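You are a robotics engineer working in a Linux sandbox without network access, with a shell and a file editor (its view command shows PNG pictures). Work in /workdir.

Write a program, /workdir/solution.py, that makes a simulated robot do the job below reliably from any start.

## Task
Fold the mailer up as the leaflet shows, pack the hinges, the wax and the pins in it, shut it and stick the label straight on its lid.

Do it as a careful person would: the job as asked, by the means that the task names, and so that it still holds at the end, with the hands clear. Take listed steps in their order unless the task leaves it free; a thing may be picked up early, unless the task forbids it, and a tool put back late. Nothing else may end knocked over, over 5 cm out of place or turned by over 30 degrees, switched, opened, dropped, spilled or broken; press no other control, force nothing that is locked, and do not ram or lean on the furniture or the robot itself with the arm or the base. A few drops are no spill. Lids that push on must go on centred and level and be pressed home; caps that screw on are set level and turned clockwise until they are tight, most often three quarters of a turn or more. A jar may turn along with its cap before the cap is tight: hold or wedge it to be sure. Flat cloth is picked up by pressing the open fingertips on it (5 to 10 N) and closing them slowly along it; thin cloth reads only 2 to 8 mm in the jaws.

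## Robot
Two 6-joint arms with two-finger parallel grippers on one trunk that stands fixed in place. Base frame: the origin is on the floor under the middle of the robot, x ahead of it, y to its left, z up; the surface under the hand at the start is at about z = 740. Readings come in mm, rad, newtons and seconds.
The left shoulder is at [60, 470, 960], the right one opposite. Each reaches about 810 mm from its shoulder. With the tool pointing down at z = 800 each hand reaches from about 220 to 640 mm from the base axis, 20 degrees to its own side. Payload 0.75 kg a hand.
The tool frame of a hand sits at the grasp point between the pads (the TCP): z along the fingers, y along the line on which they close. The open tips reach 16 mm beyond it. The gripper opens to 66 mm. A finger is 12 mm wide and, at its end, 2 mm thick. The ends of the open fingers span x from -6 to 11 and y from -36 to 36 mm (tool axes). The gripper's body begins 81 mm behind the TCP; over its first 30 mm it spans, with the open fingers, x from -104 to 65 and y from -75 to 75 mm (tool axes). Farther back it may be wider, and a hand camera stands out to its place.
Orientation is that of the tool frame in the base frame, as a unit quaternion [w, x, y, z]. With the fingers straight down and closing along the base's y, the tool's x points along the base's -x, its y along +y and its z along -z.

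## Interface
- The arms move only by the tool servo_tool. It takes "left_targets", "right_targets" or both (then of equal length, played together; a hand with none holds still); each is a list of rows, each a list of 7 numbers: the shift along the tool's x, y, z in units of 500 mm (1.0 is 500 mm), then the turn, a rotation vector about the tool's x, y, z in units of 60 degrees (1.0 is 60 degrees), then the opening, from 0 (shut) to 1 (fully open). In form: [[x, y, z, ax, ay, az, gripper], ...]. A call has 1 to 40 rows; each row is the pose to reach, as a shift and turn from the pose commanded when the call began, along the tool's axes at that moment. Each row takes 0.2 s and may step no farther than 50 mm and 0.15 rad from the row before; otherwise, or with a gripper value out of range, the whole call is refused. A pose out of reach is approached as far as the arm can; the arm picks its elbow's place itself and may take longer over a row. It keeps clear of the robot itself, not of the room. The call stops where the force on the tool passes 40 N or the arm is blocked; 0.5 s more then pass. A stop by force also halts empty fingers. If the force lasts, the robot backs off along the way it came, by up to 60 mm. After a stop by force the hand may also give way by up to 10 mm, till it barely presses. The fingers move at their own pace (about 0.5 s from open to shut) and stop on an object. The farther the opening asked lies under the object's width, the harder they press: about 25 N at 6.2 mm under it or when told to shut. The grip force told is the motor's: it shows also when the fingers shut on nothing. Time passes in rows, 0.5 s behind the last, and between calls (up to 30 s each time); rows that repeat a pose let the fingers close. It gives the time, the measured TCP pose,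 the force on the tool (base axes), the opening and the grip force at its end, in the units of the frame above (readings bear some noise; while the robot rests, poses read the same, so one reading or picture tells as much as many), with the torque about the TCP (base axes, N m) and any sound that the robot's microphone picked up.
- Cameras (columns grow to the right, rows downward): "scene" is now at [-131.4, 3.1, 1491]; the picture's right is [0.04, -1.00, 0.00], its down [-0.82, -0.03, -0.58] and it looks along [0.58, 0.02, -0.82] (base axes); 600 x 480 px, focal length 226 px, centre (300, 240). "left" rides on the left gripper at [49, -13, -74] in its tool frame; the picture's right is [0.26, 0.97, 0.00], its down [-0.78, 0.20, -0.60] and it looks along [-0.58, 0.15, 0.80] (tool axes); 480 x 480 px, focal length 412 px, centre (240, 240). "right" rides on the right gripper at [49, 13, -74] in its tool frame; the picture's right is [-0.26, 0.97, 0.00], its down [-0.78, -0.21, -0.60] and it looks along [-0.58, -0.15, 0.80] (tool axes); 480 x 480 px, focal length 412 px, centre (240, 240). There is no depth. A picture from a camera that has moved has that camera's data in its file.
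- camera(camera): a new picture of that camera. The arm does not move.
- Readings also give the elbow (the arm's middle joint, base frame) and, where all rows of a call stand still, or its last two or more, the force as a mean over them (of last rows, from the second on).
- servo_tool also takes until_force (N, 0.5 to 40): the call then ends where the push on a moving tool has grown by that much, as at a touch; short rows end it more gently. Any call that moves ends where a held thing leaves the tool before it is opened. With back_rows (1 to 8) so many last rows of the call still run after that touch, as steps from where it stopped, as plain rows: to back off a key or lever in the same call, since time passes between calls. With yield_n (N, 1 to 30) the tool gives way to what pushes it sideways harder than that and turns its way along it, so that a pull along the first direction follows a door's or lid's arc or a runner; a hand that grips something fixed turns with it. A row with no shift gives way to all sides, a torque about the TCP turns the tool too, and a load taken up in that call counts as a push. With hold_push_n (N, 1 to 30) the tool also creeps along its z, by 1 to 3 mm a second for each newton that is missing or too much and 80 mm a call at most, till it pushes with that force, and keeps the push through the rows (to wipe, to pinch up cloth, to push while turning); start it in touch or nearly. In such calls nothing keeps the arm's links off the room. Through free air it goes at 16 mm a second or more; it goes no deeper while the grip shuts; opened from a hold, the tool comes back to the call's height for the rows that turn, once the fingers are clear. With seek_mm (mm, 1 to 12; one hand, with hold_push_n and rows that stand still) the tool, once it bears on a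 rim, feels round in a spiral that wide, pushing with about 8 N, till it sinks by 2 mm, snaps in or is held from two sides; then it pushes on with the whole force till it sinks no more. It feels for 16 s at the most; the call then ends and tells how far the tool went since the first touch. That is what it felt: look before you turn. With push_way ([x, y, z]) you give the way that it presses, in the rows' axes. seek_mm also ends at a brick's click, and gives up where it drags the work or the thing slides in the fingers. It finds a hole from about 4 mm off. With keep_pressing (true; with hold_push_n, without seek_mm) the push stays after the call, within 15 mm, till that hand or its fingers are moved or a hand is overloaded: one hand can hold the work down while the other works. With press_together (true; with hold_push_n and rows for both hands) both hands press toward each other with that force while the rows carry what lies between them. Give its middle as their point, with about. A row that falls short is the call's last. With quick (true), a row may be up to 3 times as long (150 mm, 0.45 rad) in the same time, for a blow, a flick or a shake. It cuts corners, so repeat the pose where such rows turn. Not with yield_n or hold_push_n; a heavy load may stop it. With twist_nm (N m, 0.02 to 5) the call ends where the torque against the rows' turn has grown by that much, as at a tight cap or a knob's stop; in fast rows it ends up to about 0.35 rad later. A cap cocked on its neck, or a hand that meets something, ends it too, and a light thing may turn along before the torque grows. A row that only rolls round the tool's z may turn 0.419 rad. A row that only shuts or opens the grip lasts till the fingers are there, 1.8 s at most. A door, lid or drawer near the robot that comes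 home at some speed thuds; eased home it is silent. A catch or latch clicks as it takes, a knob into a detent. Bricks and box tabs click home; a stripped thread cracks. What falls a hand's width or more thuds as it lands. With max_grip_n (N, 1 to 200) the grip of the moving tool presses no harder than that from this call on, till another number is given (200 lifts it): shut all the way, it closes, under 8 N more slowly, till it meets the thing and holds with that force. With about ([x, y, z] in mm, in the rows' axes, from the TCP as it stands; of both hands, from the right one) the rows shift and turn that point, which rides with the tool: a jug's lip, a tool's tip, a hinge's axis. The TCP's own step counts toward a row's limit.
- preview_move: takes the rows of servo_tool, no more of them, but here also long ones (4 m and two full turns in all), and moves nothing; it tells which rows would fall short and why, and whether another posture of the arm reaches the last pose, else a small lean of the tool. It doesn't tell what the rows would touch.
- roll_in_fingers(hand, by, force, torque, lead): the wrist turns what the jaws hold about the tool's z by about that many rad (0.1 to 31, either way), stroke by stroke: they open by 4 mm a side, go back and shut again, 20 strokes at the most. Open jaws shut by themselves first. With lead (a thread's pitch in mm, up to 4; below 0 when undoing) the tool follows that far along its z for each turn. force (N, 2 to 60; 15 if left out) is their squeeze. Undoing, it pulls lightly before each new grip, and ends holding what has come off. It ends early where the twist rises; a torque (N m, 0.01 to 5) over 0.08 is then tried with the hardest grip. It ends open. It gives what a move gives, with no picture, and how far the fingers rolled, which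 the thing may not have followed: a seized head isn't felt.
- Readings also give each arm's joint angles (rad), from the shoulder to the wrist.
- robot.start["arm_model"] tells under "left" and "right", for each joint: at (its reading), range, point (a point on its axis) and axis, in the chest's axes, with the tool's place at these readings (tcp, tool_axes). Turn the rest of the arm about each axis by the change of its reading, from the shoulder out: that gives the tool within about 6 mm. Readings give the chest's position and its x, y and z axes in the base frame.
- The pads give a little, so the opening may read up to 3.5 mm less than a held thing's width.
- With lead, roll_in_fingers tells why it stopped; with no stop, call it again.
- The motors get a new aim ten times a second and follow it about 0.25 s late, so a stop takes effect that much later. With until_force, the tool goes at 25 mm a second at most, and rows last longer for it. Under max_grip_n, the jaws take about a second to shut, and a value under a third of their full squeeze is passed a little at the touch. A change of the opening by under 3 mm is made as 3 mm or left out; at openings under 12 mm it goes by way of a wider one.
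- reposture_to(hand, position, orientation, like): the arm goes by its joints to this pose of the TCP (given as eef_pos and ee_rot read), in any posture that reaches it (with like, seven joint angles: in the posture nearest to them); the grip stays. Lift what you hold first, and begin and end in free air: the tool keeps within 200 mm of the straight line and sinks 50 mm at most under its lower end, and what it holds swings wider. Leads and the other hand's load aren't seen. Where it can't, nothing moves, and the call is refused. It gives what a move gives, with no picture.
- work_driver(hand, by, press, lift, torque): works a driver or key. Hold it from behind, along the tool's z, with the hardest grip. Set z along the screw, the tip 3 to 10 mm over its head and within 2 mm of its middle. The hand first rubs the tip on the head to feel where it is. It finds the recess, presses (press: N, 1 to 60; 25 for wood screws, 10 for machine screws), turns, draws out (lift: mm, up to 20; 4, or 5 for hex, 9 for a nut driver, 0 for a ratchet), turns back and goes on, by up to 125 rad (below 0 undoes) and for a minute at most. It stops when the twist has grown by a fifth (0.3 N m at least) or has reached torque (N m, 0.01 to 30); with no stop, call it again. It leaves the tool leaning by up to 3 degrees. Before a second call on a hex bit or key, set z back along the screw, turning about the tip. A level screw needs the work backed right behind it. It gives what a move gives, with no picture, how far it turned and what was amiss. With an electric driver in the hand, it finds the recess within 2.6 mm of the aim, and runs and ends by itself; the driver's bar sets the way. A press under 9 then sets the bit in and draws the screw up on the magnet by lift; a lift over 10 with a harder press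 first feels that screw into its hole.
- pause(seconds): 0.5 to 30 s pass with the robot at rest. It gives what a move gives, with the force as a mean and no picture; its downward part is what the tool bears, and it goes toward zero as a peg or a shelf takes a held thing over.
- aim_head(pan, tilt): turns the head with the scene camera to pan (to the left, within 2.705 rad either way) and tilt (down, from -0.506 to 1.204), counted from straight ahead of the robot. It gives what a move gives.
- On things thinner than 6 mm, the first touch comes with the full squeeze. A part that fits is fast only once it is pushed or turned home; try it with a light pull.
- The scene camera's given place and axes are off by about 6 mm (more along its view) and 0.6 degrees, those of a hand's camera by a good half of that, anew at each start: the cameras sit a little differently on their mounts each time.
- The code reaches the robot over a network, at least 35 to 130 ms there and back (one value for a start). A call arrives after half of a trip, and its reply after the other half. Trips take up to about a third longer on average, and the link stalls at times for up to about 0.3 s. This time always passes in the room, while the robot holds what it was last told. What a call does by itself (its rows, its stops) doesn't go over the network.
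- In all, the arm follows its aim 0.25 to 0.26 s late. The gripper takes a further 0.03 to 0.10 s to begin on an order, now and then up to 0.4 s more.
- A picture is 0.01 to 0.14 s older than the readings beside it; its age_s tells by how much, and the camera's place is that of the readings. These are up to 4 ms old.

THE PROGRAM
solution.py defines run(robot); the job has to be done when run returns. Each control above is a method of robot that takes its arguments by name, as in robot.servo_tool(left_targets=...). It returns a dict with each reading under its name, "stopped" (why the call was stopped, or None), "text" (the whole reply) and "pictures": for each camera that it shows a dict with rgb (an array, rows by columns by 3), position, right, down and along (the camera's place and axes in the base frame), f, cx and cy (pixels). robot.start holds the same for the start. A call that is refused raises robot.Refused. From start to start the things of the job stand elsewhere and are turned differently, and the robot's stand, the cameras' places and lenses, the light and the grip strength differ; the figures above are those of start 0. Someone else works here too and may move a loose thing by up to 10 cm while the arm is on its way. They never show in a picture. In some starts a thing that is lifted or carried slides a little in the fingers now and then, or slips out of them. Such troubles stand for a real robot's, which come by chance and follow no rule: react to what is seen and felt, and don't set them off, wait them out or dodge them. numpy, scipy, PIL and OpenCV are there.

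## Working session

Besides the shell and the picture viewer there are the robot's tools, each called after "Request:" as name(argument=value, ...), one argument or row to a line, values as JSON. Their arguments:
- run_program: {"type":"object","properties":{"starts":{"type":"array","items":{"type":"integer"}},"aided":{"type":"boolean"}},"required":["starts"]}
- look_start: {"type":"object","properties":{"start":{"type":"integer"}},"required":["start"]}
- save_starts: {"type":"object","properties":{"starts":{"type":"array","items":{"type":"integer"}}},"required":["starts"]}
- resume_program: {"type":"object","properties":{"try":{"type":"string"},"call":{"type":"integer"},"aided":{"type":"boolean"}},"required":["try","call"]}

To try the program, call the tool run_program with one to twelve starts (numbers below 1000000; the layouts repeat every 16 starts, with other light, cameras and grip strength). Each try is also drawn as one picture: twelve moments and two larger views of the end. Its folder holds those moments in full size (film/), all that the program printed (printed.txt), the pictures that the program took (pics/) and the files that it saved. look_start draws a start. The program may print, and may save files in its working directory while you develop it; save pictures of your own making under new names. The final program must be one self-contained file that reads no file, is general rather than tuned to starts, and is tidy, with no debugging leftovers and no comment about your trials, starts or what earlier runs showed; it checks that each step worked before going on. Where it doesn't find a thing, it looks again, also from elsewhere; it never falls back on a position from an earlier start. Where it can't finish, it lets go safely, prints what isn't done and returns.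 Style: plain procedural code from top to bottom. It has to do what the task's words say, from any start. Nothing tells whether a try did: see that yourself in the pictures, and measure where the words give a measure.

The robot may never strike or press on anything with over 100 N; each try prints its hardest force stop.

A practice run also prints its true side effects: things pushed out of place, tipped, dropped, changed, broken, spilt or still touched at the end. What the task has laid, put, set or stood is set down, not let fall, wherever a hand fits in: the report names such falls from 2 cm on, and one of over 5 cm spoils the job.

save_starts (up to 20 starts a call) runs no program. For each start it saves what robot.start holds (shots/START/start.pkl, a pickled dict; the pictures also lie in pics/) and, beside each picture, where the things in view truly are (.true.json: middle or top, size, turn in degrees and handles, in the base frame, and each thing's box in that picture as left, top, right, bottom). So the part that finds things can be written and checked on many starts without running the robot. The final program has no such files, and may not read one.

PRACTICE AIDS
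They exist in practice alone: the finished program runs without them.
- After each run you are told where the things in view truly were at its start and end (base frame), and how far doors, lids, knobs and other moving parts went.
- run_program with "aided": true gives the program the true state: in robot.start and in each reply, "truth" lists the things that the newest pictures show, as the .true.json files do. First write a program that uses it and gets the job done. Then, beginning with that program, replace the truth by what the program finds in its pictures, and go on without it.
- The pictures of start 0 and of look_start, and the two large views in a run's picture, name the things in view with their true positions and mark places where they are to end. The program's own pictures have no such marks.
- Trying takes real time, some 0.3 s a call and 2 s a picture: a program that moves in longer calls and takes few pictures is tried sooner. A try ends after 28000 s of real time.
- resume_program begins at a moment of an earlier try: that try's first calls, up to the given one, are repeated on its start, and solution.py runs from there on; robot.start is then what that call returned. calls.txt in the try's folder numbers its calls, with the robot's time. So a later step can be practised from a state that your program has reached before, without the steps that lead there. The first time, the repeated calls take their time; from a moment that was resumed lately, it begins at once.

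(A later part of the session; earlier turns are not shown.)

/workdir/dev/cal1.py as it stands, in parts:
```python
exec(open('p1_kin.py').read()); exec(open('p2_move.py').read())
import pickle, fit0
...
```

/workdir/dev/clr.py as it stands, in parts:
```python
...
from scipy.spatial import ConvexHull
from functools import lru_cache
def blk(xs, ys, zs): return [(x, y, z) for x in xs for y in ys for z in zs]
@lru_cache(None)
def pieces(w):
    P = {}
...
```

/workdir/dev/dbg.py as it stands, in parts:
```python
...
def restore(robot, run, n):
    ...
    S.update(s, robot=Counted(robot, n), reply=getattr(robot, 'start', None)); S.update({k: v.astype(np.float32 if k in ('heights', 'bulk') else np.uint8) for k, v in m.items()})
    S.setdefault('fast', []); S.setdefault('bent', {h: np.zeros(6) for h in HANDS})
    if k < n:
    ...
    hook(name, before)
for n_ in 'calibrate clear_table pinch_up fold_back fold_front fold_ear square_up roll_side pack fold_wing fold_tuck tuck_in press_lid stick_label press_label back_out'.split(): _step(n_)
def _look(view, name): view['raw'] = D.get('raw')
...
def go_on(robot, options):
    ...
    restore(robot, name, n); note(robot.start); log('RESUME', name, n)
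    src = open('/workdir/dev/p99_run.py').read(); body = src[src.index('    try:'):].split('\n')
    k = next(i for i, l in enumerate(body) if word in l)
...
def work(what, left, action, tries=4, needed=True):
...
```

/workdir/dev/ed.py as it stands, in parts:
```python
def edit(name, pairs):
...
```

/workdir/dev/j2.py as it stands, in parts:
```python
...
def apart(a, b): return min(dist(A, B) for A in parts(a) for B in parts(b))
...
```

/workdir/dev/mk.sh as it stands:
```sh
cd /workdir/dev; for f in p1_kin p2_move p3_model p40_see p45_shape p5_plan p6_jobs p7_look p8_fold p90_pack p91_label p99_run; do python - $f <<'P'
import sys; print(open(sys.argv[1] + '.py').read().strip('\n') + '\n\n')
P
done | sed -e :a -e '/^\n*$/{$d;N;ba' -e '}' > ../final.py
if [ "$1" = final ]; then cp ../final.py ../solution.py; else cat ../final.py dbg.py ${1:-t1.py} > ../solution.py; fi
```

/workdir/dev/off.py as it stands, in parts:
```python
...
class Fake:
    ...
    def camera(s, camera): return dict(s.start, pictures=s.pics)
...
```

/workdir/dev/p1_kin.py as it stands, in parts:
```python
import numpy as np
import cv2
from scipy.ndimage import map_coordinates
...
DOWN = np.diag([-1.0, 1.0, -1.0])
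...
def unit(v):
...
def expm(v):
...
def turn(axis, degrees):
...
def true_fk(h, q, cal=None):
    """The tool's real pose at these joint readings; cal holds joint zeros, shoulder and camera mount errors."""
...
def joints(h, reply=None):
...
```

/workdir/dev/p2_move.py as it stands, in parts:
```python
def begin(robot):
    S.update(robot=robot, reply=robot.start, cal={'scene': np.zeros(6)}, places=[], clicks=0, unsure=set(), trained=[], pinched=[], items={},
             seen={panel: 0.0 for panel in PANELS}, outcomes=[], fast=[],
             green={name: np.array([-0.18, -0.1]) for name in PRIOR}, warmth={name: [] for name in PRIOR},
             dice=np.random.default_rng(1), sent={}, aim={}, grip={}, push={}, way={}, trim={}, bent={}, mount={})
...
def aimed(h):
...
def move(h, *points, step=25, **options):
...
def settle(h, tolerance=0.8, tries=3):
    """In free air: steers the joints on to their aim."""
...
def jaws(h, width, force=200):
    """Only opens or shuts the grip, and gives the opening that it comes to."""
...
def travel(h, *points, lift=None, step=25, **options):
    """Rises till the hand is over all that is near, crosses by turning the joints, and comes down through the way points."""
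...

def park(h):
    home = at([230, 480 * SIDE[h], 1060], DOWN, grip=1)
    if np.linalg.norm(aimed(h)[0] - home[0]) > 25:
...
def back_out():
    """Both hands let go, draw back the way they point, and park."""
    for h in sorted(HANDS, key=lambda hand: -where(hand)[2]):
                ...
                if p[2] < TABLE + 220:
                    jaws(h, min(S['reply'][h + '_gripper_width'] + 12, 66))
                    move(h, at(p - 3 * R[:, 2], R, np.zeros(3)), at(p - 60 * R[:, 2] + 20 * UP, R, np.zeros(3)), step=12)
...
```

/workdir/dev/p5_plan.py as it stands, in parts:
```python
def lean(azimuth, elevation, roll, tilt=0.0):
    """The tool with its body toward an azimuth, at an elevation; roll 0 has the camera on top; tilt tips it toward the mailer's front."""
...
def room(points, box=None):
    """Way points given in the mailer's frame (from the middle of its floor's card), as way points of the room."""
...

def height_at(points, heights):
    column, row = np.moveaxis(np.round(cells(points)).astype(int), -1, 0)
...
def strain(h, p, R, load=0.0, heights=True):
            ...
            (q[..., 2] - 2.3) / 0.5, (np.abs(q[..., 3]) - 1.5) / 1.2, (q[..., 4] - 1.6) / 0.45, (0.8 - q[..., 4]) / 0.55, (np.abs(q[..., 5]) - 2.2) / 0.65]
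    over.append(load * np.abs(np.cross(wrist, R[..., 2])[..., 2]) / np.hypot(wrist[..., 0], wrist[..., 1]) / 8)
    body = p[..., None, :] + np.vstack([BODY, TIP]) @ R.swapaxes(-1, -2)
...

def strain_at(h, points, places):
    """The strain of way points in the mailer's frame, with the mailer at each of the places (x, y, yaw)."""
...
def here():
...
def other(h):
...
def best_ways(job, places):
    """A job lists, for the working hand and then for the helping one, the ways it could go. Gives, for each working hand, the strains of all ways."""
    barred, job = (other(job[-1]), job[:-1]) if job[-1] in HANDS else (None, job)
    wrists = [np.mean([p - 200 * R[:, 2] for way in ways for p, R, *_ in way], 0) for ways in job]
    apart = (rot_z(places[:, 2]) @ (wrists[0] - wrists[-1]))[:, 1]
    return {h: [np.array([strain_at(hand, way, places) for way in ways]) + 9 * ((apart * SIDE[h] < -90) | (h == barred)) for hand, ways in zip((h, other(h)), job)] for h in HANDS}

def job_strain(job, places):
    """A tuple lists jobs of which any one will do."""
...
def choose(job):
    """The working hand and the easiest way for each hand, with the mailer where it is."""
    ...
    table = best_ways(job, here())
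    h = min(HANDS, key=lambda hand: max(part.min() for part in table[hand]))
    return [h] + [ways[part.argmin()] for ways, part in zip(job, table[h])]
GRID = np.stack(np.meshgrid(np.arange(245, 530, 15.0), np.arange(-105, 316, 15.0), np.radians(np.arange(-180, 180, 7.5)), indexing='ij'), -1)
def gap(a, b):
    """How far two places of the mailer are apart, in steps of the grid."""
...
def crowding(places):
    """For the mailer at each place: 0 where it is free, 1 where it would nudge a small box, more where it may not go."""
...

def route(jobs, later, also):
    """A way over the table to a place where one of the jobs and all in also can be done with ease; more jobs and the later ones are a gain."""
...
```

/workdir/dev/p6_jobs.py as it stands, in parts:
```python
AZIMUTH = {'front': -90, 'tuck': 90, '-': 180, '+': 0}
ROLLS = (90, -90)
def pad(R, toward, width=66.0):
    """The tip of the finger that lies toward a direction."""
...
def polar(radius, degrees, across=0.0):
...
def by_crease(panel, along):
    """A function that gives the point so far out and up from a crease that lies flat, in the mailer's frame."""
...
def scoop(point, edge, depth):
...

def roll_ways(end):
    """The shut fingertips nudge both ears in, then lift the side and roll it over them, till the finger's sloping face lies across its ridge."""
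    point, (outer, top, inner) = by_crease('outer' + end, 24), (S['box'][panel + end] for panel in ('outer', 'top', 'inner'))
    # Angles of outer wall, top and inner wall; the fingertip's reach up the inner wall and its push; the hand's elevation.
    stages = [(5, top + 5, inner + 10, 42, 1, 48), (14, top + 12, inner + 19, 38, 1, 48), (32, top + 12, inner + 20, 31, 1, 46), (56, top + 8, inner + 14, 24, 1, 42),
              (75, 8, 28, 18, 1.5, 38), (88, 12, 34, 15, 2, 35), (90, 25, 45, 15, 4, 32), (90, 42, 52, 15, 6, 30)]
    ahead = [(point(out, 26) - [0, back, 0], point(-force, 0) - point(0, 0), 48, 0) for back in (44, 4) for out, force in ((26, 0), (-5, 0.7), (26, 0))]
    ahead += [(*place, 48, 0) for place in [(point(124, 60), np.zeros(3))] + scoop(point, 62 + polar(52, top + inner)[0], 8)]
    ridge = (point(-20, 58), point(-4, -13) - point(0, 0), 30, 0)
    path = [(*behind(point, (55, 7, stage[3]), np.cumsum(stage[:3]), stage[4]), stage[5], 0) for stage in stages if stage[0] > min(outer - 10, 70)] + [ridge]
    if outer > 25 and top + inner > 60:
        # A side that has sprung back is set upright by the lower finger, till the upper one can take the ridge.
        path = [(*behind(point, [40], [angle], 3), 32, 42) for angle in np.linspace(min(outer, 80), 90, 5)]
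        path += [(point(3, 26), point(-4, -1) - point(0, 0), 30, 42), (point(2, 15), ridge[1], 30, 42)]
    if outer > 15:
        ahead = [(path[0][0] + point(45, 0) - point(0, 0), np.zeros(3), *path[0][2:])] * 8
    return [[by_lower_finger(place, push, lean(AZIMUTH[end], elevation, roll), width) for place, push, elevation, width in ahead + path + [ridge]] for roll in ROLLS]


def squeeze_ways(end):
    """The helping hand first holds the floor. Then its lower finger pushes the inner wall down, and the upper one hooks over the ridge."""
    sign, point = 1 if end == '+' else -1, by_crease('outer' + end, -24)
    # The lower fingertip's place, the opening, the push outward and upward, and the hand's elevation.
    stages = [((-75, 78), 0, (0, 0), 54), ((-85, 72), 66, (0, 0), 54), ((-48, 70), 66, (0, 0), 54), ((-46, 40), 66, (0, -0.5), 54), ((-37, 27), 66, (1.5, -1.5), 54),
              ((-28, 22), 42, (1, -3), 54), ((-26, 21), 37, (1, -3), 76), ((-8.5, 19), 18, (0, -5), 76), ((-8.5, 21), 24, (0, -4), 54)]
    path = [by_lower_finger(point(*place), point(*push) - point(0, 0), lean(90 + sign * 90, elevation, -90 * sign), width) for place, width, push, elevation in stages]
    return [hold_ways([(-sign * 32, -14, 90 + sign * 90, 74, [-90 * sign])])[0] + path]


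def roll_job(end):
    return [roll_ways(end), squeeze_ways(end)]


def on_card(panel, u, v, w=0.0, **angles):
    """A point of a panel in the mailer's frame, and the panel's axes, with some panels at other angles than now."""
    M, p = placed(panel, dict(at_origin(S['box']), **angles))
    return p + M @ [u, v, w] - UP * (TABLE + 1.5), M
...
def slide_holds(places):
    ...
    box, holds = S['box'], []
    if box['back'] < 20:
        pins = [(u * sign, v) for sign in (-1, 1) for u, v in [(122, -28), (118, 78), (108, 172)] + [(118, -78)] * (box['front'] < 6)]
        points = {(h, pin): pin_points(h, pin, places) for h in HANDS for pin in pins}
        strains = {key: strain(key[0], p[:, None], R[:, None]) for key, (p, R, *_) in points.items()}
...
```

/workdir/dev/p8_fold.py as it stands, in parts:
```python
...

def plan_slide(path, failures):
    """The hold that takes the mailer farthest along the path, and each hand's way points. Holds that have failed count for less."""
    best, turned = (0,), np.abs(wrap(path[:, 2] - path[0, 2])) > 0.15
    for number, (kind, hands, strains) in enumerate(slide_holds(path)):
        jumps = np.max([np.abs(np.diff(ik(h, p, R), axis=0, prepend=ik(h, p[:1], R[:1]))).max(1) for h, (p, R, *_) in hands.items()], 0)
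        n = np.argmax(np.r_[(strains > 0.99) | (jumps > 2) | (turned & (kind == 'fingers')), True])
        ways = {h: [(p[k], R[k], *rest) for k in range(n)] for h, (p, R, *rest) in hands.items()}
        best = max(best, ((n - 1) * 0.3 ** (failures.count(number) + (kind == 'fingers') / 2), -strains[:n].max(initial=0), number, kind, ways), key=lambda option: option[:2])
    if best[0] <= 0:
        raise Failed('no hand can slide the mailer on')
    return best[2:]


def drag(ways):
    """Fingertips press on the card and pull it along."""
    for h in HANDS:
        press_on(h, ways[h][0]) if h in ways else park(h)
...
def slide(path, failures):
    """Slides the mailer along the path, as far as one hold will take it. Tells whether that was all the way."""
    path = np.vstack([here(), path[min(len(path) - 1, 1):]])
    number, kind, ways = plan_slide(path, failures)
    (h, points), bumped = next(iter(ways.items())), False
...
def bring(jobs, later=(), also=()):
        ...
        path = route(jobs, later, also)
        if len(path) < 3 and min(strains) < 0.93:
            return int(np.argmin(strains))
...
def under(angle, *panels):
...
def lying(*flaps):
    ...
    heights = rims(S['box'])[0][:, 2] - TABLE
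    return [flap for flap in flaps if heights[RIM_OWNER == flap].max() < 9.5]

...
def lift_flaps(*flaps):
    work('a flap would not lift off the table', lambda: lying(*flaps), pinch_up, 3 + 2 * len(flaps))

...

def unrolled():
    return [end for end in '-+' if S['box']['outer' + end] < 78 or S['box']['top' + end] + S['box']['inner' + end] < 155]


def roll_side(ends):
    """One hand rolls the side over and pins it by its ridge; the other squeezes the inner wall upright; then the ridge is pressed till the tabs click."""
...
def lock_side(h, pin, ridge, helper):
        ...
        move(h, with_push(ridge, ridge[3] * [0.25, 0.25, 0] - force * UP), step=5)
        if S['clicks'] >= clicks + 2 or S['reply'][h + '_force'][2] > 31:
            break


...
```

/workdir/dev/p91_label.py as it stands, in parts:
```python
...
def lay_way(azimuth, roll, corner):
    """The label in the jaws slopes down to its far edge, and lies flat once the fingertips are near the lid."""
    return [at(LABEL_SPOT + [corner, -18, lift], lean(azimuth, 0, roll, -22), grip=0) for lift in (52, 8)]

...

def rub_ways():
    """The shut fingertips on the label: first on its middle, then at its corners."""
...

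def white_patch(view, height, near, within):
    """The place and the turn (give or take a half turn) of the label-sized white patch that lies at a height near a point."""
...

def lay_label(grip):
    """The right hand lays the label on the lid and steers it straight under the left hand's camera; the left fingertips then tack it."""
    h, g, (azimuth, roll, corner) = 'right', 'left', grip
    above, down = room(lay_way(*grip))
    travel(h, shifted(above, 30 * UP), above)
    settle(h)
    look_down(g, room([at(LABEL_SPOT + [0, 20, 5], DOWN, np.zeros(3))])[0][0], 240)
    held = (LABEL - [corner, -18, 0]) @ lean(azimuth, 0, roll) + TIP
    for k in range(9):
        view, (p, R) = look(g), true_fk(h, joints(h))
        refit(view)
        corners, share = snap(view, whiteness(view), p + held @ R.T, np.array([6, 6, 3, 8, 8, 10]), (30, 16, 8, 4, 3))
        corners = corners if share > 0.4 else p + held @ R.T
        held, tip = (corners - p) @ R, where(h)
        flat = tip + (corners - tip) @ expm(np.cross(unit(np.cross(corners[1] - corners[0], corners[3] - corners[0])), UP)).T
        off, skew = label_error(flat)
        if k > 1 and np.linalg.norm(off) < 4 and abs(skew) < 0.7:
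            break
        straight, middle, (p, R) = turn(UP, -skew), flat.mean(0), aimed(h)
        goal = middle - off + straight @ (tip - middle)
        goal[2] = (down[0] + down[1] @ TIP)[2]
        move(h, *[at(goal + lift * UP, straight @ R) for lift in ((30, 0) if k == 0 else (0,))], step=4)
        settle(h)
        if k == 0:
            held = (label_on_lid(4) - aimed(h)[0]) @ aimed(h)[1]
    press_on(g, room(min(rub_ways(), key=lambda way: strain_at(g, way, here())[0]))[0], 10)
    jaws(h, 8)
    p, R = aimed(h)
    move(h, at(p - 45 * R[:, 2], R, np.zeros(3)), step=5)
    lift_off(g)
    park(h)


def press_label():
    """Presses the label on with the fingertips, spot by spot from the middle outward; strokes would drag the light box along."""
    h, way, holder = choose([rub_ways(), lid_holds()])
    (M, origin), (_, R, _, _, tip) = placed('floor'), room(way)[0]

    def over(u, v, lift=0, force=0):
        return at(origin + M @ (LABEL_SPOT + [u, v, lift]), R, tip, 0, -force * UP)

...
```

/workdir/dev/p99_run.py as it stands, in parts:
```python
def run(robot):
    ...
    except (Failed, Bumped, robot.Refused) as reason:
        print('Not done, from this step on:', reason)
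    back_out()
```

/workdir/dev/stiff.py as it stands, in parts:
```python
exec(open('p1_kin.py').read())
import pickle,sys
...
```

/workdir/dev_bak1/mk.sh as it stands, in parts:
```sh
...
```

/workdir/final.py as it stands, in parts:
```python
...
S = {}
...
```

```bash
cd /workdir; sed -n 1,25p dev/j2.py; awk '$1>=1340' runs/117_start34/log.txt | cut -c1-200 | head -30; cat dev/ed.py
```

```text
exec(open('/workdir/dev/off.py').read())
from scipy.optimize import nnls
fake_heights(7); S['box'].update(front=22., back=84., lid=-30., tuck=20.)
def parts(pt):
    p, R, g = pt[:3]; w = 33 * (g or 0); B = BODY
    tips = np.array([(x, s * (w + 2), 16) for x in (-6, 11) for s in (-1, 1)])
    return [p + X @ R.T for X in (np.vstack([tips, B[-4:]]), np.vstack([B[:8], B[-4:]]), np.vstack([B[8:12], B[:8] * [1, .3, 1]]), np.vstack([B[12:18], B[:8] * [1, .3, 1]]), np.array([(x, y, z) for x in (-30, 30) for y in (-30, 30) for z in (-100, -220)]))]
def dist(A, B):
    M = np.vstack([np.c_[A.T, -B.T], 1e3 * np.r_[np.ones(len(A)), np.zeros(len(B))], 1e3 * np.r_[np.zeros(len(A)), np.ones(len(B))]])
    return nnls(M, [0, 0, 0, 1e3, 1e3], maxiter=2000)[1]
def apart(a, b): return min(dist(A, B) for A in parts(a) for B in parts(b))
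for job in front_job():
    print([[round(min(apart(pt, hold[0]) for pt in way[-3:])) for hold in job[1]] for way in job[0]])
job = back_job()
print([[(round(min(apart(pt, hold[0]) for pt in way)), round(apart(way[-1], hold[1]))) for hold in job[1]] for way in job[0]])
1340  seen l [-4.9 -0.7 -0.5] 2 (396 10 67) front:89 back:91 lid:91 tuck:88 i-:94 w-:94 i+:93 w+:93 
1340  STICK_LABEL t=3602
1345   label [ 490.1 -281.3  -54.5] (array([-2.9,  2.7]), np.float64(0.5)) 8
1345   peel (-135, 90, -35) (0.79, 28, 110)
1353    grip r 0.0 32.5
1365   label off [-4.6 15.4  0. ] 8.7 ('label', array([13.9,  9.3, 91. ]), 5, 33)
1370   label off [-0.2 -2.6  0. ] 0.9 ('label', array([20.4, -3.1, 65. ]), 1, 6)
1375   label off [ 1.7 -1.1  0. ] -0.0 ('label', array([21.7, -0.8, 65. ]), 0, 5)
1387   label off [ 1.5 -2.1  0. ] 0.8 ('label', array([21.7, -1.2, 56. ]), 1, 3)
1387   PRESS_LABEL t=3780
1387    by left 0.64
1398    ! None ['left hand out of reach, approached as far as the arm can: row 1 (row 1: the arm would meet the other arm; short by 8.0 mm and 0.017 rad)']
1399    ! None ['left hand out of reach, approached as far as the arm can: row 1 (row 1: the arm would meet the other arm; short by 24.0 mm and 0.07 rad)']
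1400    ! None ['left hand out of reach, approached as far as the arm can: row 1 (row 1: the arm would meet the other arm; short by 32.0 mm and 0.087 rad)']
1401    ! None ['left hand out of reach, approached as far as the arm can: row 1 (row 1: the arm would meet the other arm; short by 11.0 mm and 0.035 rad)']
1403    ! None ['left hand out of reach, approached as far as the arm can: row 5 (row 5: the arm would meet the other arm; short by 11.0 mm and 0.0 rad)']
1404    ! None ['left hand out of reach, approached as far as the arm can: row 1 (row 1: the arm would meet the other arm; short by 13.0 mm and 0.017 rad)']
1406    ! None ['left hand out of reach, approached as far as the arm can: row 5 (row 5: the arm would meet the other arm; short by 4.0 mm and 0.0 rad)']
1407    ! None ['left hand out of reach, approached as far as the arm can: row 1 (row 1: the arm would meet the other arm; short by 10.0 mm and 0.017 rad)']
1409    ! None ['left hand out of reach, approached as far as the arm can: row 5 (row 5: the arm would meet the other arm; short by 15.0 mm and 0.0 rad)']
1410    ! None ['left hand out of reach, approached as far as the arm can: row 1 (row 1: the arm would meet the other arm; short by 11.0 mm and 0.0 rad)']
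1412    ! None ['left hand out of reach, approached as far as the arm can: row 5 (row 5: the arm would meet the other arm; short by 7.0 mm and 0.0 rad)']
1413    ! None ['left hand out of reach, approached as far as the arm can: row 1 (row 1: the arm would meet the other arm; short by 13.0 mm and 0.017 rad)']
1415    ! None ['left hand out of reach, approached as far as the arm can: row 5 (row 5: the arm would meet the other arm; short by 13.0 mm and 0.0 rad)']
1416    ! None ['left hand out of reach, approached as far as the arm can: row 1 (row 1: the arm would meet the other arm; short by 11.0 mm and 0.017 rad)']
1422    ! None ['left hand out of reach, approached as far as the arm can: row 1 (row 1: the arm would meet the other arm; short by 6.0 mm and 0.017 rad)']
1424    ! stopped in row 7 (left hand): the force on the tool passed its limit at 40 N (the readings are from after the stop) (hand on the other arm); the commanded pose is now the measured one ['left
1424    X move stopped in row 7 (left hand): the force on the tool passed its limit at 40 N (the readings are from after the stop) (hand on the other arm); the commanded pose is now the measured one
1424    X press_label stopped in row 7 (left hand): the force on the tool passed its limit at 40 N (the readings are from after the stop) (hand on the other arm); the commanded pose is now the measure
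1424   X stick_label stopped in row 7 (left hand): the force on the tool passed its limit at 40 N (the readings are from after the stop) (hand on the other arm); the commanded pose is now the measured
def edit(name, pairs):
    s = open('/workdir/dev/' + name).read()
    for a, b in pairs:
        if isinstance(a, tuple):
            i = s.index(a[0]); j = s.index(a[1], i) if a[1] else len(s); s = s[:i] + b + s[j:]
        else:
            assert a in s, (name, a); s = s.replace(a, b)
    open('/workdir/dev/' + name, 'w').write(s)
```

```bash
cd /workdir/dev; cp -r /workdir/dev /tmp/dev_117; cat > /tmp/e1.py <<'E'
import sys; sys.path.insert(0, '/workdir/dev')
from ed import edit
edit('p5_plan.py', [
(("    over.append(load *", "def strain_at"), '''    heading = wrist * [1, 1, 0] / np.hypot(wrist[..., :1], wrist[..., 1:2])
    over += [load * np.abs(np.cross(heading, R[..., 2])[..., 2]) / 8, load * (heading * R[..., 2]).sum(-1) / 8]
    worst = np.array(np.maximum(np.max(over, (0, -1)), 9 * (np.abs(np.diff(q, axis=-2)) > 2.5).any((-1, -2))))
    near = worst < 1.3
    body = p[near][..., None, :] + np.vstack([BODY, TIP]) @ R[near].swapaxes(-1, -2)
    things = height_at(body, S['bulk'])
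    things = things * (heights | (things > 40))
    hits = ((things > 0) & (body[..., 2] < TABLE + 1.1 * things + 6)) | ((body[..., 0] < 200) & (body[..., 2] < 858))
    tips = [body[..., -1, :] + side * (np.asarray(load) > 0)[..., None] * R[near][..., 1] for side in (-42, 42)]
    off_table = (body[..., -1, 2] < TABLE + 6) & (height_at(np.array(tips), S['table']) == 0).any(0)
    worst[near] = np.maximum(worst[near], 9 * (hits.any(-1) | off_table).any(-1))
    return worst


'''),
("    return {h: [np.array([strain_at(hand, way, places) for way in ways]) + 9 * ((apart * SIDE[h] < -90) | (h == barred)) for hand, ways in zip((h, other(h)), job)] for h in HANDS}",
 "    return {h: [np.array([strain_at(hand, way, places) for way in ways]) + 9 * (apart * SIDE[h] < -90) for hand, ways in zip((h, other(h)), job)] for h in hands}"),
("    barred, job = (other(job[-1]), job[:-1]) if job[-1] in HANDS else (None, job)", "    hands, job = (job[-1:], job[:-1]) if job[-1] in HANDS else (HANDS, job)"),
("    h = min(HANDS, key=lambda hand: max(part.min() for part in table[hand]))", "    h = min(table, key=lambda hand: max(part.min() for part in table[hand]))"),
(("def route(", None), '''def slide_costs():
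    """What it takes to slide the mailer to each place of the grid, whether that place is a tight one, and a function that gives the way there."""
    start, shape, steps = here()[0], GRID.shape[:3], np.array([step for step in np.ndindex(3, 3, 3) if step != (1, 1, 1)])
    toll, away = 1 + 12 * np.array([crowding(row.reshape(-1, 3)) for row in GRID]).reshape(shape), gap(GRID, start)

    def neighbours(values, outside):
        padded = np.pad(np.pad(values, ((1, 1), (1, 1), (0, 0)), constant_values=outside), ((0, 0), (0, 0), (1, 1)), 'wrap')
        return np.array([padded[i:, j:, k:][:shape[0], :shape[1], :shape[2]] for i, j, k in steps])

    usable, grips, first = (toll < 100) | (away < 5), 0, 0
    for kind, _, strains in slide_holds(np.vstack([start, GRID[usable]])):
        firmness, grip = np.clip((0.95 - strains) / 0.3, 0, 1) + 0.015 * (strains < 1.06), np.zeros(shape, np.float32)
        grip[usable] = firmness[1:]
        grips = grips + np.minimum(grip, neighbours(grip, 0)) * ((kind != 'fingers') | (steps[:, 2] == 1))[:, None, None, None]
        first = first + np.minimum(grip, firmness[0]) * ((kind != 'fingers') | (np.abs(wrap(GRID[..., 2] - start[2])) < 0.07))
    prices = (np.minimum(toll, np.where(away < 5, 60, np.inf)) + 0.6 / (grips + 0.0005)) * np.linalg.norm(steps - 1, axis=1)[:, None, None, None]
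    cost = direct = np.where(away < 1.8, (np.minimum(toll, 60) + 0.6 / (first + 0.0005)) * away, np.inf)
    for _ in range(70):
        options = neighbours(cost, np.inf) + prices
        cost = np.minimum(cost, options.min(0))

    def way_to(index):
        nodes = [np.unravel_index(index, shape)]
        while cost[nodes[0]] < direct[nodes[0]]:
            nodes.insert(0, tuple((nodes[0] + steps[options[:, nodes[0][0], nodes[0][1], nodes[0][2]].argmin()] - 1) % shape))
        return np.array([start] + [GRID[node] for node in nodes])

    return np.where(toll < 100, cost, np.inf).ravel(), ((toll > 1) | (grips.max(0) < 0.5)).ravel(), way_to


def route(jobs, later, also):
    """A way over the table to a place where one of the jobs and all in also can be done with ease; more jobs and the later ones are a gain."""
    cost, tight, way_to = slide_costs()
    places, nodes = GRID.reshape(-1, 3), np.flatnonzero(cost < 2500)
    strains = np.array([job_strain(job, places[nodes]) for job in jobs])
    nodes, strains = nodes[strains.min(0) < 1.05], strains[:, strains.min(0) < 1.05]
    if not len(nodes):
        raise Failed('there is no free place on the table for the next step')
    worst = np.max([strains.min(0)] + [np.minimum(job_strain(job, places[nodes]), 2) for job in also], 0)
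    score, going = cost[nodes] * 0.5 + 10 * tight[nodes] + 40 * worst ** 2 + 100 * (worst > 0.88) - 14 * (strains < 0.75).sum(0), 1
    for job in later:
        going = np.minimum(going, np.clip((0.95 - job_strain(job, places[nodes])) / 0.25, 0, 1))
        score -= 12 * going
    return way_to(nodes[score.argmin()])
'''),
])
edit('p6_jobs.py', [
(("def roll_ways(", "def roll_job("), '''def roll_ways(end):
    """The shut fingertips nudge both ears in, lift the side, set its outer wall upright and roll the rest over, till the finger's sloping face lies across the ridge."""
    point, (outer, top, inner) = by_crease('outer' + end, 24), (S['box'][panel + end] for panel in ('outer', 'top', 'inner'))

    def on_inner(*stages):
        """Angles of outer wall, top and inner wall; the fingertip's reach up the inner wall and its push; the hand's elevation."""
        return [(*behind(point, (55, 7, reach), np.cumsum(angles), force), elevation, 0) for *angles, reach, force, elevation in stages]

    ahead = [(point(out, 26) - [0, back, 0], point(-force, 0) - point(0, 0), 48, 0) for back in (44, 4) for out, force in ((26, 0), (-5, 0.7), (26, 0))]
    ahead += [(*place, 48, 0) for place in [(point(124, 60), np.zeros(3))] + scoop(point, 62 + polar(52, top + inner)[0], 8)]
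    ridge = (point(-20, 58), point(-4, -13) - point(0, 0), 30, 0)
    path = on_inner((5, top + 5, inner + 10, 42, 1, 48), (14, top + 12, inner + 19, 38, 1, 48), (32, top + 12, inner + 20, 29, 1, 46))
    path += [(*behind(point, [r], [angle], force), elevation, 0) for r, angle, force, elevation in ((66, 20, 0, 44), (54, 28, 1, 42), (49, 45, 1.5, 39), (46, 68, 2, 35), (46, 90, 3, 33))]
    path += on_inner((90, 6, 22, 6, 4, 33), (90, 22, 30, 11, 5, 33), (90, 36, 40, 14, 5, 32), (90, 44, 50, 15, 6, 30))
    if outer > 14:
        # A side that has sprung back is set upright by the lower finger, till the upper one can take the ridge.
        path = [(*behind(point, [42], [angle], 3), 32, 42) for angle in np.linspace(min(max(outer, 18), 80), 90, 6)]
        path += [(point(3, 26), point(-4, -1) - point(0, 0), 30, 42), (point(2, 15), ridge[1], 30, 42), ridge]
        ahead = [(path[0][0] + point(50, 0) - point(0, 0), np.zeros(3), 32, 42)] * 8
    return [[by_lower_finger(place, push, lean(AZIMUTH[end], elevation, roll), width) for place, push, elevation, width in ahead + path + [ridge] * (1 + (outer <= 14))] for roll in ROLLS]


def squeeze_ways(end):
    """The helping hand first holds the floor. Then its lower finger pushes the inner wall down, and the upper one hooks over the ridge.
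    Once the other side holds the back wall, the hand's motor may be on the lid's side."""
    sign, point, ways = 1 if end == '+' else -1, by_crease('outer' + end, -24), []
    # The lower fingertip's place, the opening, the push outward and upward, and the hand's elevation.
    stages = [((-75, 78), 0, (0, 0), 54), ((-85, 72), 66, (0, 0), 54), ((-48, 70), 66, (0, 0), 54), ((-46, 40), 66, (0, -0.5), 54), ((-37, 27), 66, (1.5, -1.5), 54),
              ((-28, 22), 42, (1, -3), 54), ((-26, 21), 37, (1, -3), 76), ((-8.5, 19), 18, (0, -5), 76), ((-8.5, 21), 24, (0, -4), 54)]
    for roll, v in [(-90 * sign, -14), (90 * sign, -26)][:1 + (len(unrolled()) == 1)]:
        path = [by_lower_finger(point(*place), point(*push) - point(0, 0), lean(90 + sign * 90, elevation, roll), width) for place, width, push, elevation in stages]
        ways.append(hold_ways([(-sign * 32, v, 90 + sign * 90, 74, [roll])])[0] + path)
    return ways


'''),
(("    if box['back'] < 20:\n        pins", "        points = {(h, pin)"), '''    if box['front'] < 30 and max(box['inner-'], box['inner+'], box['outer-'], box['outer+']) < 30:
        spots = [(122, -28)] + [(118, 78), (108, 172)] * (box['back'] < 20) + [(118, -78)] * (box['front'] < 6 and box['back'] < 20)
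        pins = [(u * sign, v) for sign in (-1, 1) for u, v in spots]
'''),
])
edit('p8_fold.py', [
(("def plan_slide(", "def drag("), '''def plan_slide(path, failures):
    """The hold that takes the mailer farthest along the path, and each hand's way points. Holds that have failed or strain the arm count for less."""
    best, turned = (0,), np.abs(wrap(path[:, 2] - path[0, 2])) > 0.15
    for number, (kind, hands, strains) in enumerate(slide_holds(path)):
        jumps = np.max([np.abs(np.diff(ik(h, p, R), axis=0, prepend=ik(h, p[:1], R[:1]))).max(1) for h, (p, R, *_) in hands.items()], 0)
        for limit, worth in ((0.99, 1), (1.08, 0.25), (1.2, 0.02)):
            n = np.argmax(np.r_[(strains > limit) | (jumps > 2) | (turned & (kind == 'fingers')), True])
            ways = {h: [(p[k], R[k], *rest) for k in range(n)] for h, (p, R, *rest) in hands.items()}
            gain = gap(path[:n], path[0]).max(initial=0) * worth * 0.3 ** (failures.count(number) + (kind == 'fingers') / 2)
            best = max(best, (round(gain, 3), -strains[:n].max(initial=0), number, kind, ways), key=lambda option: option[:2])
    if best[0] <= 0:
        raise Failed('no hand can slide the mailer on')
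    return best[2:]


'''),
("    path = np.vstack([here(), path[min(len(path) - 1, 1):]])\n", ""),
("        if len(path) < 3 and min(strains) < 0.93:", "        if gap(path[0], path[-1]) < 1.5 and min(strains) < 0.93 + 0.02 * slides:"),
("    return [flap for flap in flaps if heights[RIM_OWNER == flap].max() < 9.5]", "    return [flap for flap in flaps if heights[RIM_OWNER == flap].max() < (12.5 if flap == 'front' else 9.5)]"),
("lambda: lying(*flaps), pinch_up, 3 + 2 * len(flaps))", "lambda: lying(*flaps), pinch_up, 2 + 2 * len(flaps), needed=False)"),
("""        if S['clicks'] >= clicks + 2 or S['reply'][h + '_force'][2] > 31:
            break
""", """        if where(h, ridge[4])[2] < TABLE + 42:
            raise Bumped('the ridge is not under the finger')
        if S['clicks'] >= clicks + 2 or S['reply'][h + '_force'][2] > 31:
            break
"""),
("""def unrolled():
    return [end for end in '-+' if S['box']['outer' + end] < 78 or S['box']['top' + end] + S['box']['inner' + end] < 155]


""", ""),
])
edit('p6_jobs.py', [("def roll_ways(end):", """def unrolled():
    return [end for end in '-+' if S['box']['outer' + end] < 78 or S['box']['top' + end] + S['box']['inner' + end] < 155]


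def roll_ways(end):""")])
E
python /tmp/e1.py; grep -n "outer' + end\] > 15\|under(15" p8_fold.py
```

```text
262:    if len(under(15, 'outer-', 'outer+')) == 2:
265:    ends = [end for end in ends if S['box']['outer' + end] > 15] or ends
```

```bash
cd /workdir/dev; cat > /tmp/e2.py <<'E'
import sys; sys.path.insert(0, '/workdir/dev')
from ed import edit
edit('p6_jobs.py', [
("(90, 44, 50, 15, 6, 30))\n", "(90, 44, 50, 15, 6, 30)) + [ridge]\n"),
("(point(2, 15), ridge[1], 30, 42), ridge]", "(point(2, 15), ridge[1], 30, 42)]"),
("ahead + path + [ridge] * (1 + (outer <= 14))]", "ahead + path + [ridge]]"),
("    if box['front'] < 30 and max(box['inner-'], box['inner+'], box['outer-'], box['outer+']) < 30:", "    if box['front'] < 30:"),
])
edit('p8_fold.py', [("len(under(15, 'outer-', 'outer+')) == 2", "len(under(14, 'outer-', 'outer+')) == 2"), ("S['box']['outer' + end] > 15] or ends", "S['box']['outer' + end] > 14] or ends")])
edit('p5_plan.py', [("def height_at(", '''def hands_apart(a, b):
    """The least distance between two hands at way points."""
    corners = np.vstack([BODY, TIP, -200 * UP])
    hull = 8 * np.unique(np.round(np.linspace(corners[:, None], corners, 14).reshape(-1, 3) / 8), axis=0)
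    return cKDTree(a[0] + hull @ a[1].T).query(b[0] + hull @ b[1].T)[0].min()


def height_at(''')])
E
python /tmp/e2.py; cd ..; for s in 34 35 37 39; do awk '/ROLL_SIDE/{on=1} /FOLD_WING/{on=0} on && /w m/' runs/117_start$s/log.txt | sed 's/\[ */[/g; s/  */ /g' | awk '{z=$7; sub(/\]/,"",z); if (z+0<60) printf "%s ", z}'; echo; done; sed -n 255,310p dev/p8_fold.py
```

```text
12 59 59 58 58 58 59 12 54 54 56 56 53 56 
12 56 56 55 54 54 56 10 55 56 56 56 56 58 55 55 55 55 55 55 54 55 58 57 57 57 56 56 56 56 55 58 58 
11 56 56 56 56 56 59 56 12 55 55 56 55 54 58 57 
11 57 56 56 56 54 57 12 54 54 53 53 53 58 56 
    lift_off(h)
    expect({'front': 85.0, 'back': 85.0})


def roll_side(ends):
    """One hand rolls the side over and pins it by its ridge; the other squeezes the inner wall upright; then the ridge is pressed till the tabs click."""
    lift_flaps(*['inner' + end for end in ends])
    if len(under(14, 'outer-', 'outer+')) == 2:
        bring([roll_job(end) for end in ends], also=[[square_ways()]])
        work('the walls lean out', lambda: under(84, 'front', 'back'), square_up, 1, needed=False)
    ends = [end for end in ends if S['box']['outer' + end] > 14] or ends
    end = ends[bring([roll_job(end) for end in ends], [wing_job('-'), wing_job('+')] * (len(unrolled()) == 1))]
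    h, points, helper = take_up(roll_job(end))
    g, (pin, ridge), clicks = other(h), points[-2:], S['clicks']
    move(h, *points[1:8], step=12)
    settle(h)
    sprung = {'outer' + end: 50.0, 'top' + end: 58.0, 'inner' + end: 35.0}
    home = {panel + end: 90.0 for panel in ('outer', 'top', 'inner', 'front ear', 'back ear')}
    expect(sprung, dict(sprung, **{'top' + end: 30.0, 'inner' + end: 90.0}), home)
    stroke(h, points[8:-2])
    move(h, pin, step=9)
    if np.linalg.norm((where(h, pin[4]) - pin[0] - pin[1] @ pin[4]) / [18, 18, 10]) > 1:
        raise Bumped('the finger is not on the ridge')
    lift_off(g, height=15)
    move(g, *helper[1:4], max_grip_n=15)
    settle(g)
    move(g, *helper[4:6], step=9)
    for pin in (pin, ridge, ridge):
        lock_side(h, pin, ridge, helper)
        if S['clicks'] > clicks:
            expect(dict(home, front=88.0, back=88.0), sprung)
            break
    jaws(g, 50)
    lift_off(g, height=60)
    lift_off(h, height=40)
    park(g)


def lock_side(h, pin, ridge, helper):
    """The helping hand takes the side over from the pinning one and squeezes it; the pinning one comes back to press."""
    g, clicks, over = other(h), S['clicks'], with_push(shifted(ridge, 14 * UP), 0 * UP)
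    move(h, pin, step=9)
    move(g, helper[6], step=9, max_grip_n=15)
    move(h, *[with_push(backed(shifted(pin, 14 * UP), distance), 0 * UP) for distance in (0, 60)], step=12)
    move(g, helper[7], step=9)
    move(g, with_grip(helper[8], 12), step=5, max_grip_n=30)
    move(g, with_grip(helper[9], max(jaws(g, 0, 30) - 2, 6)), step=9, max_grip_n=6)
    move(h, backed(over, 60), over, step=15)
    settle(h)
    move(h, with_push(ridge, 0 * UP), step=3)
    for force in range(8, 27, 2):
        move(h, with_push(ridge, ridge[3] * [0.25, 0.25, 0] - force * UP), step=5)
        if where(h, ridge[4])[2] < TABLE + 42:
            raise Bumped('the ridge is not under the finger')
        if S['clicks'] >= clicks + 2 or S['reply'][h + '_force'][2] > 31:
            break
```

```bash
cd /workdir/dev; cat > /tmp/e3.py <<'E'
import sys; sys.path.insert(0, '/workdir/dev')
from ed import edit
edit('p8_fold.py', [("dict(sprung, **{'top' + end: 30.0, 'inner' + end: 90.0}), home)", "dict(zip(sprung, (50.0, 30.0, 90.0))), dict(zip(sprung, (22.0, 5.0, 65.0))), home)")])
edit('p91_label.py', [
("    return [at(LABEL_SPOT + [corner, -18, lift], lean(azimuth, 0, roll, -22), grip=0) for lift in (52, 8)]",
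 "    askew = max(abs(azimuth + 90) - 30, 0)\n    return [at(LABEL_SPOT + [corner, -18, lift + askew / 6], lean(azimuth, 0, roll, -22 - askew / 5), grip=0) for lift in (52, 8)]")])
E
python /tmp/e3.py; cd ..; sh dev/mk.sh; cat > dev/q3.py <<'E'
exec(open('/workdir/dev/j2.py').read().split("for job in")[0])
for el in (50, 58, 66):
  for roll in (90, -90, 0):
    row = []
    for az in (50, 70, 90, 110, 130):
        worst = {}
        for gaz in (-150, -120, -90, -60, -30):
          for corner in (-35, 35):
            if (gaz + 90) * corner <= -1200: continue
            for groll in ROLLS:
                lay = lay_way(gaz, groll, corner)[1]
                for place in [(0, 8), (-corner, 25), (-corner, -22), (corner, 26), (0.5 * corner, 6)]:
                    pt = hold_ways([(*LABEL_SPOT[:2] + place, az, el, [roll])], 0, 56)[0][0]
                    worst[place[1]] = min(worst.get(place[1], 99), apart(pt, lay))
        row.append('/'.join('%d' % v for v in worst.values()))
    print(el, roll, *row)
E
python dev/q3.py
```

```text
50 90 0/18/0/13/0 18/43/0/26/12 22/49/4/30/15 18/43/0/26/12 15/38/0/20/9
50 -90 15/38/0/20/9 18/43/0/26/12 22/49/4/30/15 18/43/0/26/12 0/18/0/13/0
50 0 6/29/0/6/0 16/41/0/21/9 19/49/7/24/10 16/41/0/21/9 6/29/0/6/0
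58 90 0/20/0/9/0 15/35/0/23/11 18/41/0/25/14 14/35/0/22/11 12/31/0/18/8
58 -90 12/31/0/18/8 14/35/0/22/11 18/41/0/25/14 15/35/0/23/11 0/20/0/9/0
58 0 7/24/0/4/0 13/35/0/15/8 16/45/1/23/8 13/35/0/15/8 7/24/0/4/0
66 90 0/23/0/8/0 8/24/0/20/8 14/31/0/20/12 8/24/0/19/7 6/24/0/17/6
66 -90 6/24/0/17/6 8/24/0/19/7 14/31/0/20/12 8/24/0/20/8 0/23/0/8/0
66 0 5/18/0/3/0 9/29/0/11/6 13/40/0/22/7 9/29/0/11/6 5/18/0/3/0
```

```bash
cd /workdir/dev; cat > /tmp/e4.py <<'E'
import sys; sys.path.insert(0, '/workdir/dev')
from ed import edit
edit('p1_kin.py', [("import numpy as np\n", "from functools import lru_cache\n\nimport numpy as np\n")])
edit('p2_move.py', [("fast=[],\n", "fast=[], label_grip=None,\n"),
("    home = at([230, 480 * SIDE[h], 1060], DOWN, grip=1)", "    home = at([230, 480 * SIDE[h], 1060], DOWN, grip=float(not has_label(h)))"),
("def park(h):", "def has_label(h):\n    return h == 'right' and S['label_grip'] is not None\n\n\ndef park(h):"),
("                    jaws(h, min(S['reply'][h + '_gripper_width'] + 12, 66))", "                    jaws(h, 0 if has_label(h) else min(S['reply'][h + '_gripper_width'] + 12, 66))"),
('''    """Both hands let go, draw back the way they point, and park."""''', '''    """Both hands let go (but not of the label), draw back the way they point, and park."""''')])
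edit('p5_plan.py', [(("def hands_apart(", "def height_at("), ''),
("def height_at(", '''HULL = np.vstack([BODY, TIP, -200 * UP])
HULL = 8 * np.unique(np.round(np.linspace(HULL[:, None], HULL, 14).reshape(-1, 3) / 8), axis=0)


def hands_apart(a, b):
    """The least distance between two hands at way points."""
    return cKDTree(a[0] + HULL @ a[1].T).query(b[0] + HULL @ b[1].T)[0].min()


def height_at(''')])
edit('p91_label.py', [
(("def rub_ways():", "def white_patch("), '''def on_label(spots, azimuth, elevation, roll):
    """The shut fingertips on points of the label, as it is to lie on the lid."""
    return sum(hold_ways([(*LABEL_SPOT[:2] + place, azimuth, elevation, [roll]) for place in spots], 0, 56), [])


@lru_cache(None)
def tack_ways(grip):
    """The left hand presses on the label's middle and its far corners, clear of the right hand that still holds it."""
    spots, laying = [(0, 12), (-grip[2], 25), (grip[2], 26)], lay_way(*grip)[1]
    ways = [on_label(spots, grip[0] + 180 + swing, elevation, roll) for swing in (0, 25, -25, 50, -50) for elevation in (55, 68) for roll in ROLLS]
    gaps = [min(hands_apart(point, laying) for point in way) for way in ways]
    return [way for way, room_left in zip(ways, gaps) if room_left >= min(15, max(gaps))]


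def lay_job(grip):
    return [[lay_way(*grip)], tack_ways(grip), 'right']


def label_job():
    return tuple(map(lay_job, S['label_grips']))


'''),
(("def lay_label(", None), '''def lay_label(grip):
    """The right hand lays the label on the lid and steers it straight under the left hand's camera."""
    h, g, (azimuth, roll, corner) = 'right', 'left', grip
    above, down = room(lay_way(*grip))
    travel(h, shifted(above, 30 * UP), above)
    settle(h)
    look_down(g, room([at(LABEL_SPOT + [0, 20, 5], DOWN, np.zeros(3))])[0][0], 240)
    held, height = (LABEL - [corner, -18, 0]) @ lean(azimuth, 0, roll) + TIP, (down[0] + down[1] @ TIP)[2]
    for k in range(9):
        view, (p, R) = look(g), true_fk(h, joints(h))
        refit(view)
        corners, share = snap(view, whiteness(view), p + held @ R.T, np.array([6, 6, 3, 8, 8, 10]), (30, 16, 8, 4, 3))
        corners = corners if share > 0.4 else p + held @ R.T
        held, tip = (corners - p) @ R, where(h)
        flat = tip + (corners - tip) @ expm(np.cross(unit(np.cross(corners[1] - corners[0], corners[3] - corners[0])), UP)).T
        off, skew = label_error(flat)
        if k > 1 and np.linalg.norm(off) < 4 and abs(skew) < 0.7:
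            break
        straight, middle, (p, R) = turn(UP, -skew), flat.mean(0), aimed(h)
        goal = np.r_[(middle - off + straight @ (tip - middle))[:2], height]
        try:
            move(h, *[at(goal + lift * UP, straight @ R) for lift in ((30, 0) if k == 0 else (0,))], step=4)
            settle(h)
        except Bumped:
            height = max(height, where(h)[2]) + 5
            move(h, at([*goal[:2], height + 3], straight @ R), step=4)
        if k == 0:
            held = (label_on_lid(4) - aimed(h)[0]) @ aimed(h)[1]


def tack_label(grip):
    """The left fingertips tack the label at three points and stay on it, while the right ones slip off its corner."""
    h, g = 'right', 'left'
    middle, *corners = room(choose(lay_job(grip))[2])
    press_on(g, middle, 10)
    for last, point in zip([middle] + corners, corners + [middle]):
        move(g, shifted(last, 10 * UP), shifted(point, 10 * UP), step=8)
        move(g, point, *[with_push(point, -10 * UP)] * 3, step=5)
    jaws(h, 8)
    p, R = aimed(h)
    move(h, at(p - 45 * R[:, 2], R, np.zeros(3)), step=5)
    lift_off(g)


def press_label():
    """Presses the label on with the fingertips, spot by spot from the middle outward; strokes would drag the light box along."""
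    h, way = choose([[on_label(LABEL[:, :2], azimuth, elevation, 0) for azimuth in range(0, 360, 45) for elevation in (88, 75)]])
    _, R, _, _, tip = way[0]

    def over(u, v, lift=0, force=0):
        return room([at(LABEL_SPOT + [u, v, lift], R, tip, 0, -force * UP)])[0]

    park(other(h))
    travel(h, over(0, 0, 10))
    for u in sorted(np.linspace(-39, 39, 9), key=abs):
        move(h, over(u, -31, 9), step=15)
        settle(h)
        dabs = [over(u, v, lift, force) for v in np.linspace(-31, 31, 9) for lift, force in ((8, 0), (0, 4), (0, 7), (0, 7), (8, 0))]
        move(h, *dabs, over(u, 31, 10), step=12)
    lift_off(h)


def label_seen():
    """How far the label on the lid is off its spot and askew, or None if it isn't there."""
    park('right')
    view = look_down('left', label_on_lid().mean(0), 260)
    refit(view)
    corners, share = snap(view, whiteness(view), label_on_lid(-1), np.array([15, 15, 1.5, 1, 1, 10]), (30, 16, 8, 4, 3))
    return label_error(corners) if share > 0.5 else None


def put_label_on(_):
    """Takes the label from the feeder, unless it is in the hand already, and tacks it on the lid."""
    if not has_label('right'):
        find_label()
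        bring([label_job()])
        grip = min(S['label_grips'], key=lambda grip: S['label_grips'][grip][0] + max(job_strain(lay_job(grip), here())[0], 0.5) ** 3)
        if not peel_label(grip):
            return
        S['label_grip'] = grip
    lay_label(S['label_grip'])
    tack_label(S['label_grip'])


def stick_label():
    work('the label is not on the lid', lambda: [] if label_seen() else ['label'], put_label_on)
    S['label_grip'] = None
    for _ in range(3):
        try:
            press_label()
            break
        except (Bumped, S['robot'].Refused):
            back_out()
            locate()
    error = label_seen()
    if error is None or abs(error[1]) > 4:
        raise Failed('the label does not lie straight on the lid')
'''),
])
edit('p99_run.py', [("        print('Not done, from this step on:', reason)\n", "        print('Not done, from this step on:', reason)\n    S['label_grip'] = None\n")])
edit('dbg.py', [("S.setdefault('fast', []);", "S.setdefault('fast', []); S.setdefault('label_grip', None);"),
("stick_label press_label back_out", "stick_label tack_label press_label back_out")])
E
python /tmp/e4.py; cd ..; sh dev/mk.sh; cat > dev/q3.py <<'E'
exec(open('/workdir/dev/j2.py').read().split("for job in")[0])
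for gaz in (-150, -120, -90, -45):
  for corner in (-35, 35):
    if (gaz + 90) * corner <= -1200: continue
    for groll in ROLLS:
        grip = (gaz, groll, corner); t0 = time.time(); ways = tack_ways(grip); lay = lay_way(*grip)[1]
        print(grip, len(ways), '%.1fs' % (time.time() - t0), [(int(min(hands_apart(p, lay) for p in w)), int(min(apart(p, lay) for p in w))) for w in ways][:9])
E
python dev/q3.py
```

```text
(-150, 90, -35) 18 0.1s [(30, 25), (28, 24), (21, 20), (21, 20), (33, 28), (34, 28), (24, 24), (24, 24), (23, 23)]
(-150, -90, -35) 18 0.1s [(29, 25), (29, 24), (21, 20), (22, 19), (32, 28), (33, 28), (24, 23), (24, 23), (23, 23)]
(-120, 90, -35) 20 0.1s [(37, 33), (37, 33), (31, 29), (31, 29), (38, 33), (38, 33), (30, 28), (29, 29), (33, 30)]
(-120, -90, -35) 20 0.1s [(38, 33), (38, 33), (32, 29), (31, 29), (38, 33), (37, 33), (30, 28), (29, 29), (33, 30)]
(-120, 90, 35) 7 0.1s [(19, 19), (20, 19), (25, 23), (25, 23), (17, 16), (20, 26), (19, 26)]
(-120, -90, 35) 8 0.1s [(19, 19), (20, 18), (25, 23), (25, 23), (15, 16), (17, 16), (22, 26), (22, 26)]
(-90, 90, -35) 19 0.1s [(34, 28), (34, 29), (23, 24), (23, 24), (31, 26), (29, 27), (19, 21), (16, 21), (38, 33)]
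(-90, -90, -35) 19 0.1s [(33, 29), (34, 29), (23, 24), (23, 24), (30, 27), (30, 28), (19, 21), (17, 21), (38, 33)]
(-90, 90, 35) 19 0.1s [(34, 29), (33, 29), (23, 24), (23, 24), (38, 33), (38, 33), (27, 29), (26, 29), (30, 28)]
(-90, -90, 35) 19 0.1s [(34, 29), (34, 28), (23, 24), (23, 24), (38, 33), (38, 33), (26, 28), (27, 28), (29, 27)]
(-45, 90, 35) 19 0.1s [(34, 28), (33, 28), (26, 24), (26, 24), (31, 25), (29, 26), (24, 22), (23, 23), (37, 32)]
(-45, -90, 35) 20 0.1s [(34, 28), (34, 29), (26, 24), (27, 25), (30, 26), (28, 27), (24, 23), (23, 23), (37, 33)]
```

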